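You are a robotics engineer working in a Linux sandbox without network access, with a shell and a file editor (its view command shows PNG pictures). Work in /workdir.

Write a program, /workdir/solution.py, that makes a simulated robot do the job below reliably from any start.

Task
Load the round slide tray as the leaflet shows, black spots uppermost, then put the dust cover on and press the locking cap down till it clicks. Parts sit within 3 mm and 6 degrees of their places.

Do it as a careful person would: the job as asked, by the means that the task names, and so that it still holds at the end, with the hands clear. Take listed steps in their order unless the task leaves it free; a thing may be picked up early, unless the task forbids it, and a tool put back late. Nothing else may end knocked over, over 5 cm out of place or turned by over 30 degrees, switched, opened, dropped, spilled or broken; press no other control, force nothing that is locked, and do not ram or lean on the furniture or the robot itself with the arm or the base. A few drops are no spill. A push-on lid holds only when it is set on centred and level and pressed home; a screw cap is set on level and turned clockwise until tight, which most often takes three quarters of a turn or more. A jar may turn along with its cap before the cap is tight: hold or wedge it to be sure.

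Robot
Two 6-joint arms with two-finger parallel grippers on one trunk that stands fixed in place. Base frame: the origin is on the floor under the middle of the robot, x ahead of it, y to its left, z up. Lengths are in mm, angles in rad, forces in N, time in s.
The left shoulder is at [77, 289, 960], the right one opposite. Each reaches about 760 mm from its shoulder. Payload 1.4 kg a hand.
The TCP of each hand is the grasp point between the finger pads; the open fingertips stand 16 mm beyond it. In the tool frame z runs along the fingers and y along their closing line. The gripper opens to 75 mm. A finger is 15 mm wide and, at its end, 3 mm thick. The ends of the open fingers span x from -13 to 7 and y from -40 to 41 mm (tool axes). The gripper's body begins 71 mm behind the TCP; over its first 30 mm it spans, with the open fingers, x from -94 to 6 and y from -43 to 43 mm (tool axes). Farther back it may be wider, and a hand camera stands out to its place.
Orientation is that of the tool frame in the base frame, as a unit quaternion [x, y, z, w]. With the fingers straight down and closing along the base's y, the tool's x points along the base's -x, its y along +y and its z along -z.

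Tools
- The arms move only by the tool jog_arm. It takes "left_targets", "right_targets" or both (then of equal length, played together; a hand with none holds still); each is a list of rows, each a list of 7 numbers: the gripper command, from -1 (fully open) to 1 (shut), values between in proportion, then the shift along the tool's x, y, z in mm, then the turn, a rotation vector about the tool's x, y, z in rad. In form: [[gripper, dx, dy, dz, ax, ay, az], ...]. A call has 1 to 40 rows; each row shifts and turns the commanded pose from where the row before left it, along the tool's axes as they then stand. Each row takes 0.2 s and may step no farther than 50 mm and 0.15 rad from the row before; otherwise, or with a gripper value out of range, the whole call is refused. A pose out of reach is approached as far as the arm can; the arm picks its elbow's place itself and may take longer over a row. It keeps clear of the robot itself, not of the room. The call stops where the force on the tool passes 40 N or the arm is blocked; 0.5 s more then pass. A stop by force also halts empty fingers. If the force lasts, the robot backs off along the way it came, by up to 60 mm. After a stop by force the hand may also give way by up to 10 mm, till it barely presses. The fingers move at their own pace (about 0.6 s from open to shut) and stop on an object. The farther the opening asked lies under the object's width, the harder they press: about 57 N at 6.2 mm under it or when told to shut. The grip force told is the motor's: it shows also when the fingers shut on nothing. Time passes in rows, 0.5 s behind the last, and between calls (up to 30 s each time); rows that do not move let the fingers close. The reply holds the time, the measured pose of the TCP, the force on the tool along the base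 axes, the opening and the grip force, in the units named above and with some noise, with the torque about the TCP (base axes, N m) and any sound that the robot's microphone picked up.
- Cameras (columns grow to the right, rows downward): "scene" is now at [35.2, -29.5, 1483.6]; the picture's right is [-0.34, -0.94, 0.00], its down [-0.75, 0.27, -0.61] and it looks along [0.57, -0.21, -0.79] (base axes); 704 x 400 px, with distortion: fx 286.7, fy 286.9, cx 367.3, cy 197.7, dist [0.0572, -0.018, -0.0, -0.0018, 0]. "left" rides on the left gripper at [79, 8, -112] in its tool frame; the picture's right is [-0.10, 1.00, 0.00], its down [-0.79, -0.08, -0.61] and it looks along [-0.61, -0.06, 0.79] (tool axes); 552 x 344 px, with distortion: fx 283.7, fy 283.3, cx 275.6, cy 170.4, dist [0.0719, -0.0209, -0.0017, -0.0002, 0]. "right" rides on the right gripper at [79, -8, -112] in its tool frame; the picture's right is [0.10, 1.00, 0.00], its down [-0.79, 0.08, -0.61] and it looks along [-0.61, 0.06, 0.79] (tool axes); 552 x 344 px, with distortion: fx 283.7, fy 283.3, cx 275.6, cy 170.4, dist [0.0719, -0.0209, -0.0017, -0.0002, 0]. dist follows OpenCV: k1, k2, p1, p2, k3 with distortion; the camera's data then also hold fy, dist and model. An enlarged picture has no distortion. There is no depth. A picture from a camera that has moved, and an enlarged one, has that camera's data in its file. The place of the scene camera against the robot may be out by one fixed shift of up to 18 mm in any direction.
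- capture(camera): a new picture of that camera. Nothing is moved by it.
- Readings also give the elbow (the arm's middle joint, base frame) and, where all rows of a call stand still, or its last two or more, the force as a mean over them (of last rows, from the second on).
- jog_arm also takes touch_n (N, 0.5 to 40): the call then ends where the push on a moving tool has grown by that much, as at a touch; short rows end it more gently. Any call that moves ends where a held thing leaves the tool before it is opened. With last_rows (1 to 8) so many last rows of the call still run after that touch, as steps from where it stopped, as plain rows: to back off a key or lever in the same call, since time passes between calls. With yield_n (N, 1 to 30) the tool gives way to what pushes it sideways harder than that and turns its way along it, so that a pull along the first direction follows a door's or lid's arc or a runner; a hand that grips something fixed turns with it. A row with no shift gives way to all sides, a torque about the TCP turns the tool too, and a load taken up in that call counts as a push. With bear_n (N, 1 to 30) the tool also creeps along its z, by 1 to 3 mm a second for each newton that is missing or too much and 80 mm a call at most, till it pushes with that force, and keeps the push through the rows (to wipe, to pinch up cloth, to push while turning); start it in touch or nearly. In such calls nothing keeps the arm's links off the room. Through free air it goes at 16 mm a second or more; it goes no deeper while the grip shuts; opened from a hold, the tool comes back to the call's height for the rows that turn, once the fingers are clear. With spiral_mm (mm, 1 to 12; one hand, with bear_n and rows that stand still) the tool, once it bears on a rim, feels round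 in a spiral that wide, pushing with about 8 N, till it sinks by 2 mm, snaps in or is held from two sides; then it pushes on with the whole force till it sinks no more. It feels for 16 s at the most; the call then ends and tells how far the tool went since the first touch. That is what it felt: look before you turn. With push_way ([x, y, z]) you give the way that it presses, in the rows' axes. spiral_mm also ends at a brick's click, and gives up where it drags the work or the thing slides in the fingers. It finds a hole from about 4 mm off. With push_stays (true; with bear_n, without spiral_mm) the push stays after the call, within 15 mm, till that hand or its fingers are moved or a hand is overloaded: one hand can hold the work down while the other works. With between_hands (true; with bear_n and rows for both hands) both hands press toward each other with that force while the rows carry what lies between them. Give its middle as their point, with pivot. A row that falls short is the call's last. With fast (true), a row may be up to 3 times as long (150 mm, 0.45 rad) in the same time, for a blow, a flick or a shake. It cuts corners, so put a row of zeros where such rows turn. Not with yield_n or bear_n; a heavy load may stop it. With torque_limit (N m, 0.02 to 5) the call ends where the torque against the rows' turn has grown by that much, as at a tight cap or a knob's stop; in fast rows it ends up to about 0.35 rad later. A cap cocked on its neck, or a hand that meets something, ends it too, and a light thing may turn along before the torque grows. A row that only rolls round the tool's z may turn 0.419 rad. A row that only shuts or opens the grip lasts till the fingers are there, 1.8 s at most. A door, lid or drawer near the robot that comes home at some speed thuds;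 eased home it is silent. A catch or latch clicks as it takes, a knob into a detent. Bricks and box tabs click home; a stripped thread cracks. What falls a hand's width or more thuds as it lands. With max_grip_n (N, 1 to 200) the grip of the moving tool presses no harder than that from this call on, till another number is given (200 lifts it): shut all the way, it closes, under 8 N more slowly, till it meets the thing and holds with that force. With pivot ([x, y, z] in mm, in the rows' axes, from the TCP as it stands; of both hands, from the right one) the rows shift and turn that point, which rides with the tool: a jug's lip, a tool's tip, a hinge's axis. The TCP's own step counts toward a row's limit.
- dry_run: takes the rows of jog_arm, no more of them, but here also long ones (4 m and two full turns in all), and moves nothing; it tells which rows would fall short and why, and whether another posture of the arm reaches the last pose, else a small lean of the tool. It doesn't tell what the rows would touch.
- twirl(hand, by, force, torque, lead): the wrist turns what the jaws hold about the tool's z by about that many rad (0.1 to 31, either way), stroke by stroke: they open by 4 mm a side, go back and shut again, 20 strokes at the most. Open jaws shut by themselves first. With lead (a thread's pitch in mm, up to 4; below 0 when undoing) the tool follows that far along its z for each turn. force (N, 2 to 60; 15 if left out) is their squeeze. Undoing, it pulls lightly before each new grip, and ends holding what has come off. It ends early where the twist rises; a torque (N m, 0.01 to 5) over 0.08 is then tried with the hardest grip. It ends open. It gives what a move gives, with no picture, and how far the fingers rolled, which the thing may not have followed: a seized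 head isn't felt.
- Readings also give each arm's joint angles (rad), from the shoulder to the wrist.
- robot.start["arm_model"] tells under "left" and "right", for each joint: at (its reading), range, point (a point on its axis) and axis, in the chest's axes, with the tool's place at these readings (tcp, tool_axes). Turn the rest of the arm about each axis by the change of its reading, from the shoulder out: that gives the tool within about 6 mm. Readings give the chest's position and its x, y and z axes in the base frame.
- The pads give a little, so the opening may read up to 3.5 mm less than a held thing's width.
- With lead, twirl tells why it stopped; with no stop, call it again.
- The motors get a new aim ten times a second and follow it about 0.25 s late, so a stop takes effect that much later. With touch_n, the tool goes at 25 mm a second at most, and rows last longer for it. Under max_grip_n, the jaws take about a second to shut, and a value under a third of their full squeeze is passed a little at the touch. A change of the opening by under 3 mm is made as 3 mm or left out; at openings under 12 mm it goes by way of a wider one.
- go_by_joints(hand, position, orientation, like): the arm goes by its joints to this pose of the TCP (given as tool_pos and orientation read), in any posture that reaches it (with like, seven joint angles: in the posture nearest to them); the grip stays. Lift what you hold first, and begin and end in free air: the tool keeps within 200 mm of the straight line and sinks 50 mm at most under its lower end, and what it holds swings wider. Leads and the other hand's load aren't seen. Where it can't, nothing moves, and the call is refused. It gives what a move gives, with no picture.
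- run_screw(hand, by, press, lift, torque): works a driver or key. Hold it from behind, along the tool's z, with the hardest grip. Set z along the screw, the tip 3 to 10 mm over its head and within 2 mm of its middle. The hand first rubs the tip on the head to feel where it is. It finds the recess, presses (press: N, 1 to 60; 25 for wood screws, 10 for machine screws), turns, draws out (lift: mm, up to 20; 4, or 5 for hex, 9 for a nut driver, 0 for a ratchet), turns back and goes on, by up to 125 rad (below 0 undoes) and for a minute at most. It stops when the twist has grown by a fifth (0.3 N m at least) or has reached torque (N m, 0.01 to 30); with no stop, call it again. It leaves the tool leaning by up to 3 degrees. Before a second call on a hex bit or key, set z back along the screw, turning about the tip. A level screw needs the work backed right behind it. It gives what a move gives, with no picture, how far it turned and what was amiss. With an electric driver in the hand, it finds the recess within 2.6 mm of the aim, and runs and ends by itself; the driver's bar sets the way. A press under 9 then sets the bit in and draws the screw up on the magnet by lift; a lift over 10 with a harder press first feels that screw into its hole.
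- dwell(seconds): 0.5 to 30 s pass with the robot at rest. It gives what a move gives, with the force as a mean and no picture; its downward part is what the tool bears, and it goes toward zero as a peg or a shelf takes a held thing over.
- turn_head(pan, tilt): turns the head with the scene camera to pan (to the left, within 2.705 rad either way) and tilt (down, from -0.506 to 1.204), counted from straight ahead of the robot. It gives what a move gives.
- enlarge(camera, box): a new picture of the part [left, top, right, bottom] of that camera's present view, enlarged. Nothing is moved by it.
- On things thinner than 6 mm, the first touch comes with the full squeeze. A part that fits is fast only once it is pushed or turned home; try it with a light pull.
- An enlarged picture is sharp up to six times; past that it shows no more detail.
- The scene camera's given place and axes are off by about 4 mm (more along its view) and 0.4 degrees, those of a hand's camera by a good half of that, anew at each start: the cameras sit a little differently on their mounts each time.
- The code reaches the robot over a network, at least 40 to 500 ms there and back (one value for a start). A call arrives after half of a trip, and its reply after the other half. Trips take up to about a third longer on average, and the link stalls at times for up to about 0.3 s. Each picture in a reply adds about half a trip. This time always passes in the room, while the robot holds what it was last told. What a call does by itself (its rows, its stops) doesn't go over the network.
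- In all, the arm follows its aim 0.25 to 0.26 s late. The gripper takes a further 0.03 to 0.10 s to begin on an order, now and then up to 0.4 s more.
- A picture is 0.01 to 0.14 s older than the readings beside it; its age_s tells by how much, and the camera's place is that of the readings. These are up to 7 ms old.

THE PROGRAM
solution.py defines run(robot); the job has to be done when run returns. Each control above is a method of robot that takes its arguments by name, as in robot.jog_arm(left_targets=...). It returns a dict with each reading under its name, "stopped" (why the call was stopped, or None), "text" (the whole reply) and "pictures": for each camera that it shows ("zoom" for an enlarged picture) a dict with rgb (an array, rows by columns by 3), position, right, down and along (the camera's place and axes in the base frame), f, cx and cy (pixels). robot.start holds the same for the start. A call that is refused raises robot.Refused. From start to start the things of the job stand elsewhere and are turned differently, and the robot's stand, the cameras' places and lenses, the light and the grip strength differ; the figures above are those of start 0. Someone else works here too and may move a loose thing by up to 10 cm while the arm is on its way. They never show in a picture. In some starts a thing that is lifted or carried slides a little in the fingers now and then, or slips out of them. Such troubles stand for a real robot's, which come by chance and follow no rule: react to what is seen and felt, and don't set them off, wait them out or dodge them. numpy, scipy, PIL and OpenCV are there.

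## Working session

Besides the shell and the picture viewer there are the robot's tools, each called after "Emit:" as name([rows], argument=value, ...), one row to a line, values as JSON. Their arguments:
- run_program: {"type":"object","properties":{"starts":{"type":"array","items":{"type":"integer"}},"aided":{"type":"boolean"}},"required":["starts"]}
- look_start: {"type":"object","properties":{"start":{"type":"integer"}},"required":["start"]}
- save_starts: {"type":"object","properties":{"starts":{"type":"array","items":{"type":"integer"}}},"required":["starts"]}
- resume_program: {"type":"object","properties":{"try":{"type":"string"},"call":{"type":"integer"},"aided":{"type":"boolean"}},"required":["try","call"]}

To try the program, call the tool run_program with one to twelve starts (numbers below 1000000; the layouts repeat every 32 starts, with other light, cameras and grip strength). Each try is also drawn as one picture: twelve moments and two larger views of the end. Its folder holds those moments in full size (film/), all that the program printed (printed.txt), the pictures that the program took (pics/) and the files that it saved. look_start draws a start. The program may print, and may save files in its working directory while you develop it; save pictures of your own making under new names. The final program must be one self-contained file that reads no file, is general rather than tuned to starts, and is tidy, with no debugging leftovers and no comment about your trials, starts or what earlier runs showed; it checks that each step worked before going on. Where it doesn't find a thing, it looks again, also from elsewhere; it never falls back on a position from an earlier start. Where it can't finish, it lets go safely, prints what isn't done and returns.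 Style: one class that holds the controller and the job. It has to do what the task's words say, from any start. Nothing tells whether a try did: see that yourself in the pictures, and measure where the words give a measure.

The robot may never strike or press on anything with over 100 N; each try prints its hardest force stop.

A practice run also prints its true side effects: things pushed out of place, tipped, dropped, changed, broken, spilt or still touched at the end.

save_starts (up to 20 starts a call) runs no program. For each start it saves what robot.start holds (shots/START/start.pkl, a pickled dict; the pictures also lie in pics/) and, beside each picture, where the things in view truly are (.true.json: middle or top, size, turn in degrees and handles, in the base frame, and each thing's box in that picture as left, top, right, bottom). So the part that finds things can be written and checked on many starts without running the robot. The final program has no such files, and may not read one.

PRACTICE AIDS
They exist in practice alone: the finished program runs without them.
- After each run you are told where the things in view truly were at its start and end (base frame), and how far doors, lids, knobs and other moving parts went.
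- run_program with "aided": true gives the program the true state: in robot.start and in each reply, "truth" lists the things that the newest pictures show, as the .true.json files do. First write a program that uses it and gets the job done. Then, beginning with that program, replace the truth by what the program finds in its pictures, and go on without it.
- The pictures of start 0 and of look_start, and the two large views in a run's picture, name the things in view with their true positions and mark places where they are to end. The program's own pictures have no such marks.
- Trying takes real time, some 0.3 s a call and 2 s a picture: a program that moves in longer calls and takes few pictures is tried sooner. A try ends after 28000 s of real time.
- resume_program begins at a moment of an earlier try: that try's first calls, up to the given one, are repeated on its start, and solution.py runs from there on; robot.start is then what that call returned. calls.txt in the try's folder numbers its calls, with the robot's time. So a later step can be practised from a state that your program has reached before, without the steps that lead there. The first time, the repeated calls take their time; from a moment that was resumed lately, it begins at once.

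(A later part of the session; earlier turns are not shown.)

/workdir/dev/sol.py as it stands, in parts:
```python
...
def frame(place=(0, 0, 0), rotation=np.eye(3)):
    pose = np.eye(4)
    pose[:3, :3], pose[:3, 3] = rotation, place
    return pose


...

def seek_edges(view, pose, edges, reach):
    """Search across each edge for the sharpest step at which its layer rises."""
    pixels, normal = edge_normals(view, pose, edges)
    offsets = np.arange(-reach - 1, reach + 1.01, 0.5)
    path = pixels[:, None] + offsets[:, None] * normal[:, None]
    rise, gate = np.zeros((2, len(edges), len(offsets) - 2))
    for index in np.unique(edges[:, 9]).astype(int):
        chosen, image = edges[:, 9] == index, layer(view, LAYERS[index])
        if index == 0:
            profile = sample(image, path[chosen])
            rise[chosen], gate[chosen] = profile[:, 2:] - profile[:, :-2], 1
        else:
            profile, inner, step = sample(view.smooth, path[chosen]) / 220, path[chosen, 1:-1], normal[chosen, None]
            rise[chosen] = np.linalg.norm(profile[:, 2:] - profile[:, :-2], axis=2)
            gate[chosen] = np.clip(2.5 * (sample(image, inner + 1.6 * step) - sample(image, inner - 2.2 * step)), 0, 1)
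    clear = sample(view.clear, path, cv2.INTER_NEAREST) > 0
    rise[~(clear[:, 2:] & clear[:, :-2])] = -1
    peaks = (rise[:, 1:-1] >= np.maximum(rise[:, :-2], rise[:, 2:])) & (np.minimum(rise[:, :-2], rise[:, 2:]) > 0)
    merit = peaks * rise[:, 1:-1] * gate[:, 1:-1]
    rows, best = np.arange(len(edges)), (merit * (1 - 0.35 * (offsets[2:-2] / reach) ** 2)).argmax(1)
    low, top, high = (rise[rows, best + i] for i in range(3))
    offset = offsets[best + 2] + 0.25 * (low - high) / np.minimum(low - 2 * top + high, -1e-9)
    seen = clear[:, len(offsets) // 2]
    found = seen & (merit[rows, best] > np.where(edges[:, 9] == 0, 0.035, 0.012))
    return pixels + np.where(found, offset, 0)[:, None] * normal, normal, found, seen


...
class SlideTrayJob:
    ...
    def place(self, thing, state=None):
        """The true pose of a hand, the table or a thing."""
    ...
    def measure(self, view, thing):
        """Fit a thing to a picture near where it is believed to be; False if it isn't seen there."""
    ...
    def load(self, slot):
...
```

View /workdir/pics/a.png

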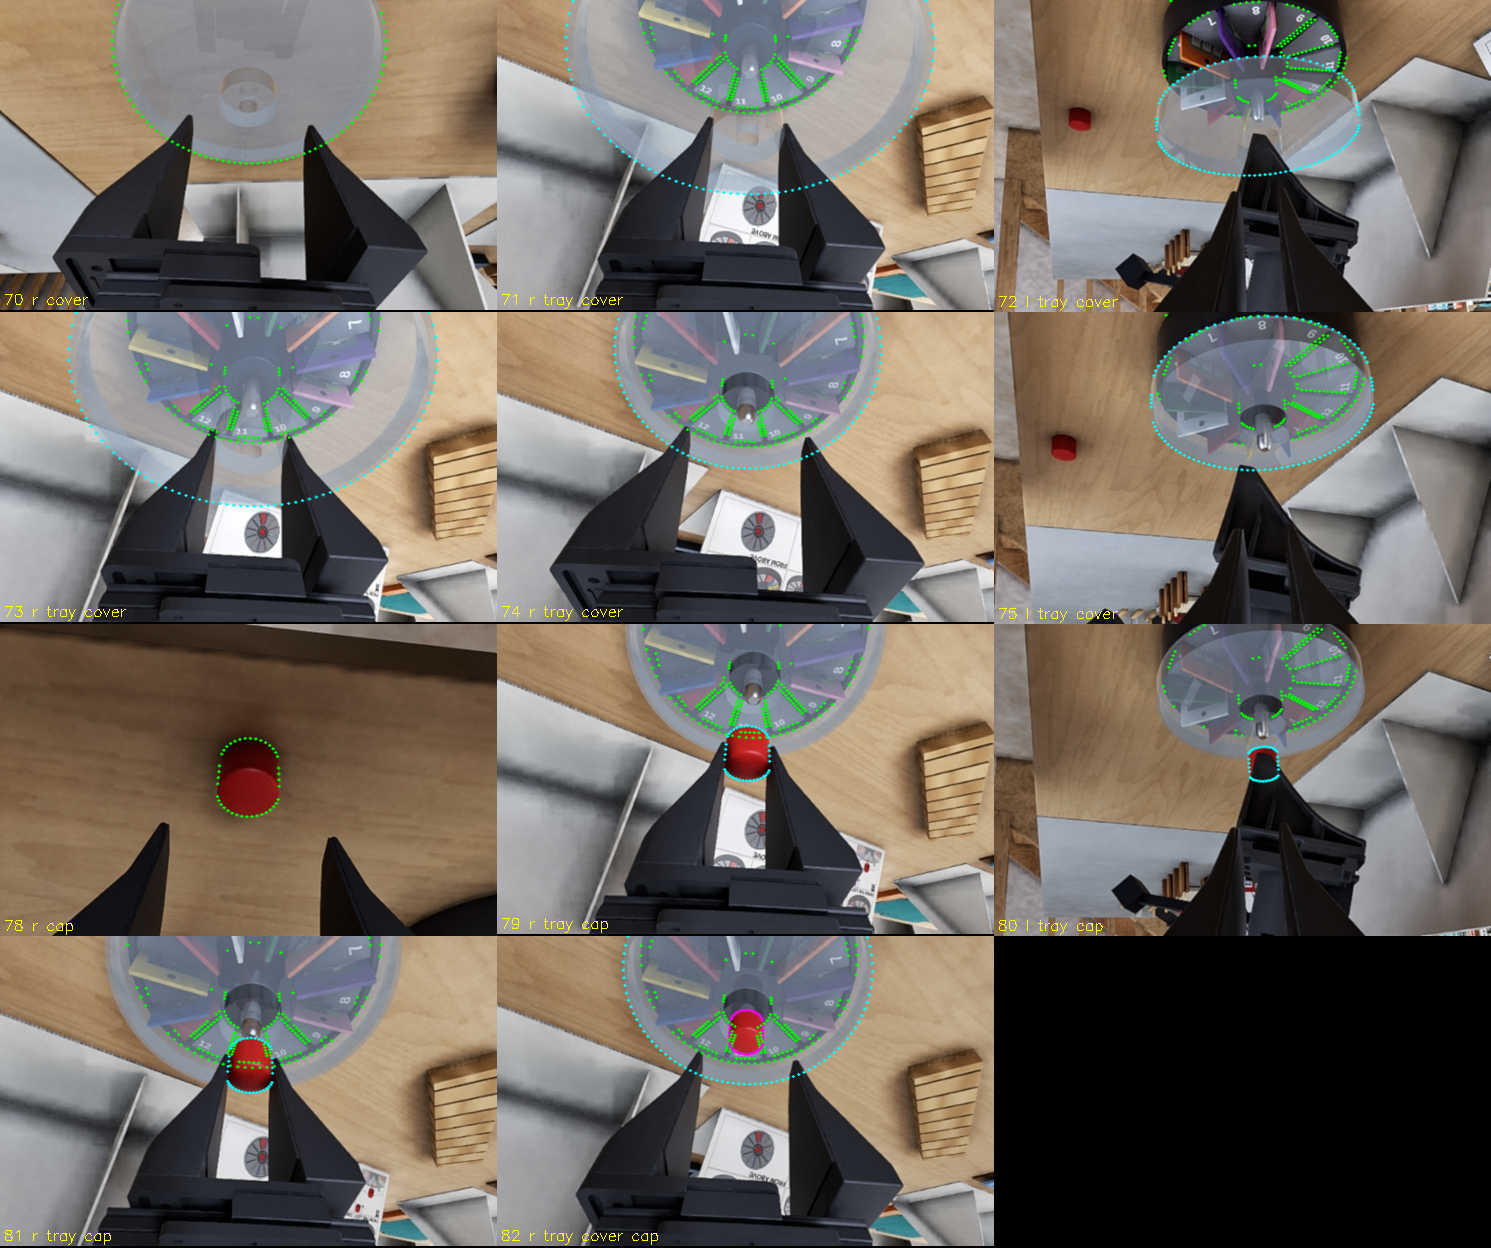

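```bash
cd /workdir/dev; cat > redo.py <<'E'
import pickle,glob,copy,numpy as np,cv2,sol
from sol import *
def logs(*runs):
    for r in runs:
        for d in sorted(glob.glob(f'/workdir/runs/{r}')):
            try: yield d.split('/')[-1],pickle.load(open(d+'/log.pkl','rb'))
            except Exception as e: pass
class J(SlideTrayJob):
    def __init__(s,e):
        s.__dict__.update(copy.deepcopy(e['snap'])); s.now=e['now']; s.fits=[]
    def trace(s,kind,*a):
        if kind=='fit': s.fits.append(a[2])
def view_of(e):
    v=copy.copy(e['view']); v.smooth=cv2.GaussianBlur(v.rgb.astype(np.float32),(0,0),0.7); v.layers={}; v.pose=e['pose0'].copy(); v.clear=v.clear.copy(); return v
E
cat > t24.py <<'E'
from redo import *
import sys,re
src=open('sol.py').read()
for thr in (0.035,0.02,0.012):
    ns={}; exec(src.replace('0.035, 0.012','%g, 0.012'%thr),ns); sol.seek_edges=ns['seek_edges']
    sh=[];fa=[];un=[]
    for name,L in logs('024_start14','024_start9','024_start7','023_start12'):
        for i,e in enumerate(L):
            if ' tray' in e['tag'] and e['view'].camera!='scene':
                cov=e['snap']['carrier'].get('cover')!='table'
                if not cov and i%6: continue
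                j=J(e); j.measure(view_of(e),'tray'); (sh if cov else un).append(j.fits[0].share)
                if cov:
                    j=J(e); a=i*1.3; j.rest['tray']=frame([np.cos(a),np.sin(a),0]*np.array(45+i%5*10))@j.rest['tray']; p=J(e).place('tray'); j.measure(view_of(e),'tray')
                    if np.linalg.norm((j.fits[0].pose-p)[:3,3])>5: fa.append(j.fits[0].share)
    print(thr,'covered',np.percentile(sh,[0,10,50]).round(2),'open',np.percentile(un,[0,10,50]).round(2),'false',len(fa),np.percentile(fa,[50,90,100]).round(2))
E
python3 t24.py
```

```text
0.035 covered [0.51 0.56 0.7 ] open [0.73 0.81 0.85] false 7 [0.1  0.16 0.21]
0.02 covered [0.58 0.7  0.76] open [0.75 0.82 0.86] false 11 [0.15 0.24 0.24]
0.012 covered [0.62 0.71 0.79] open [0.74 0.82 0.86] false 12 [0.19 0.28 0.3 ]
```

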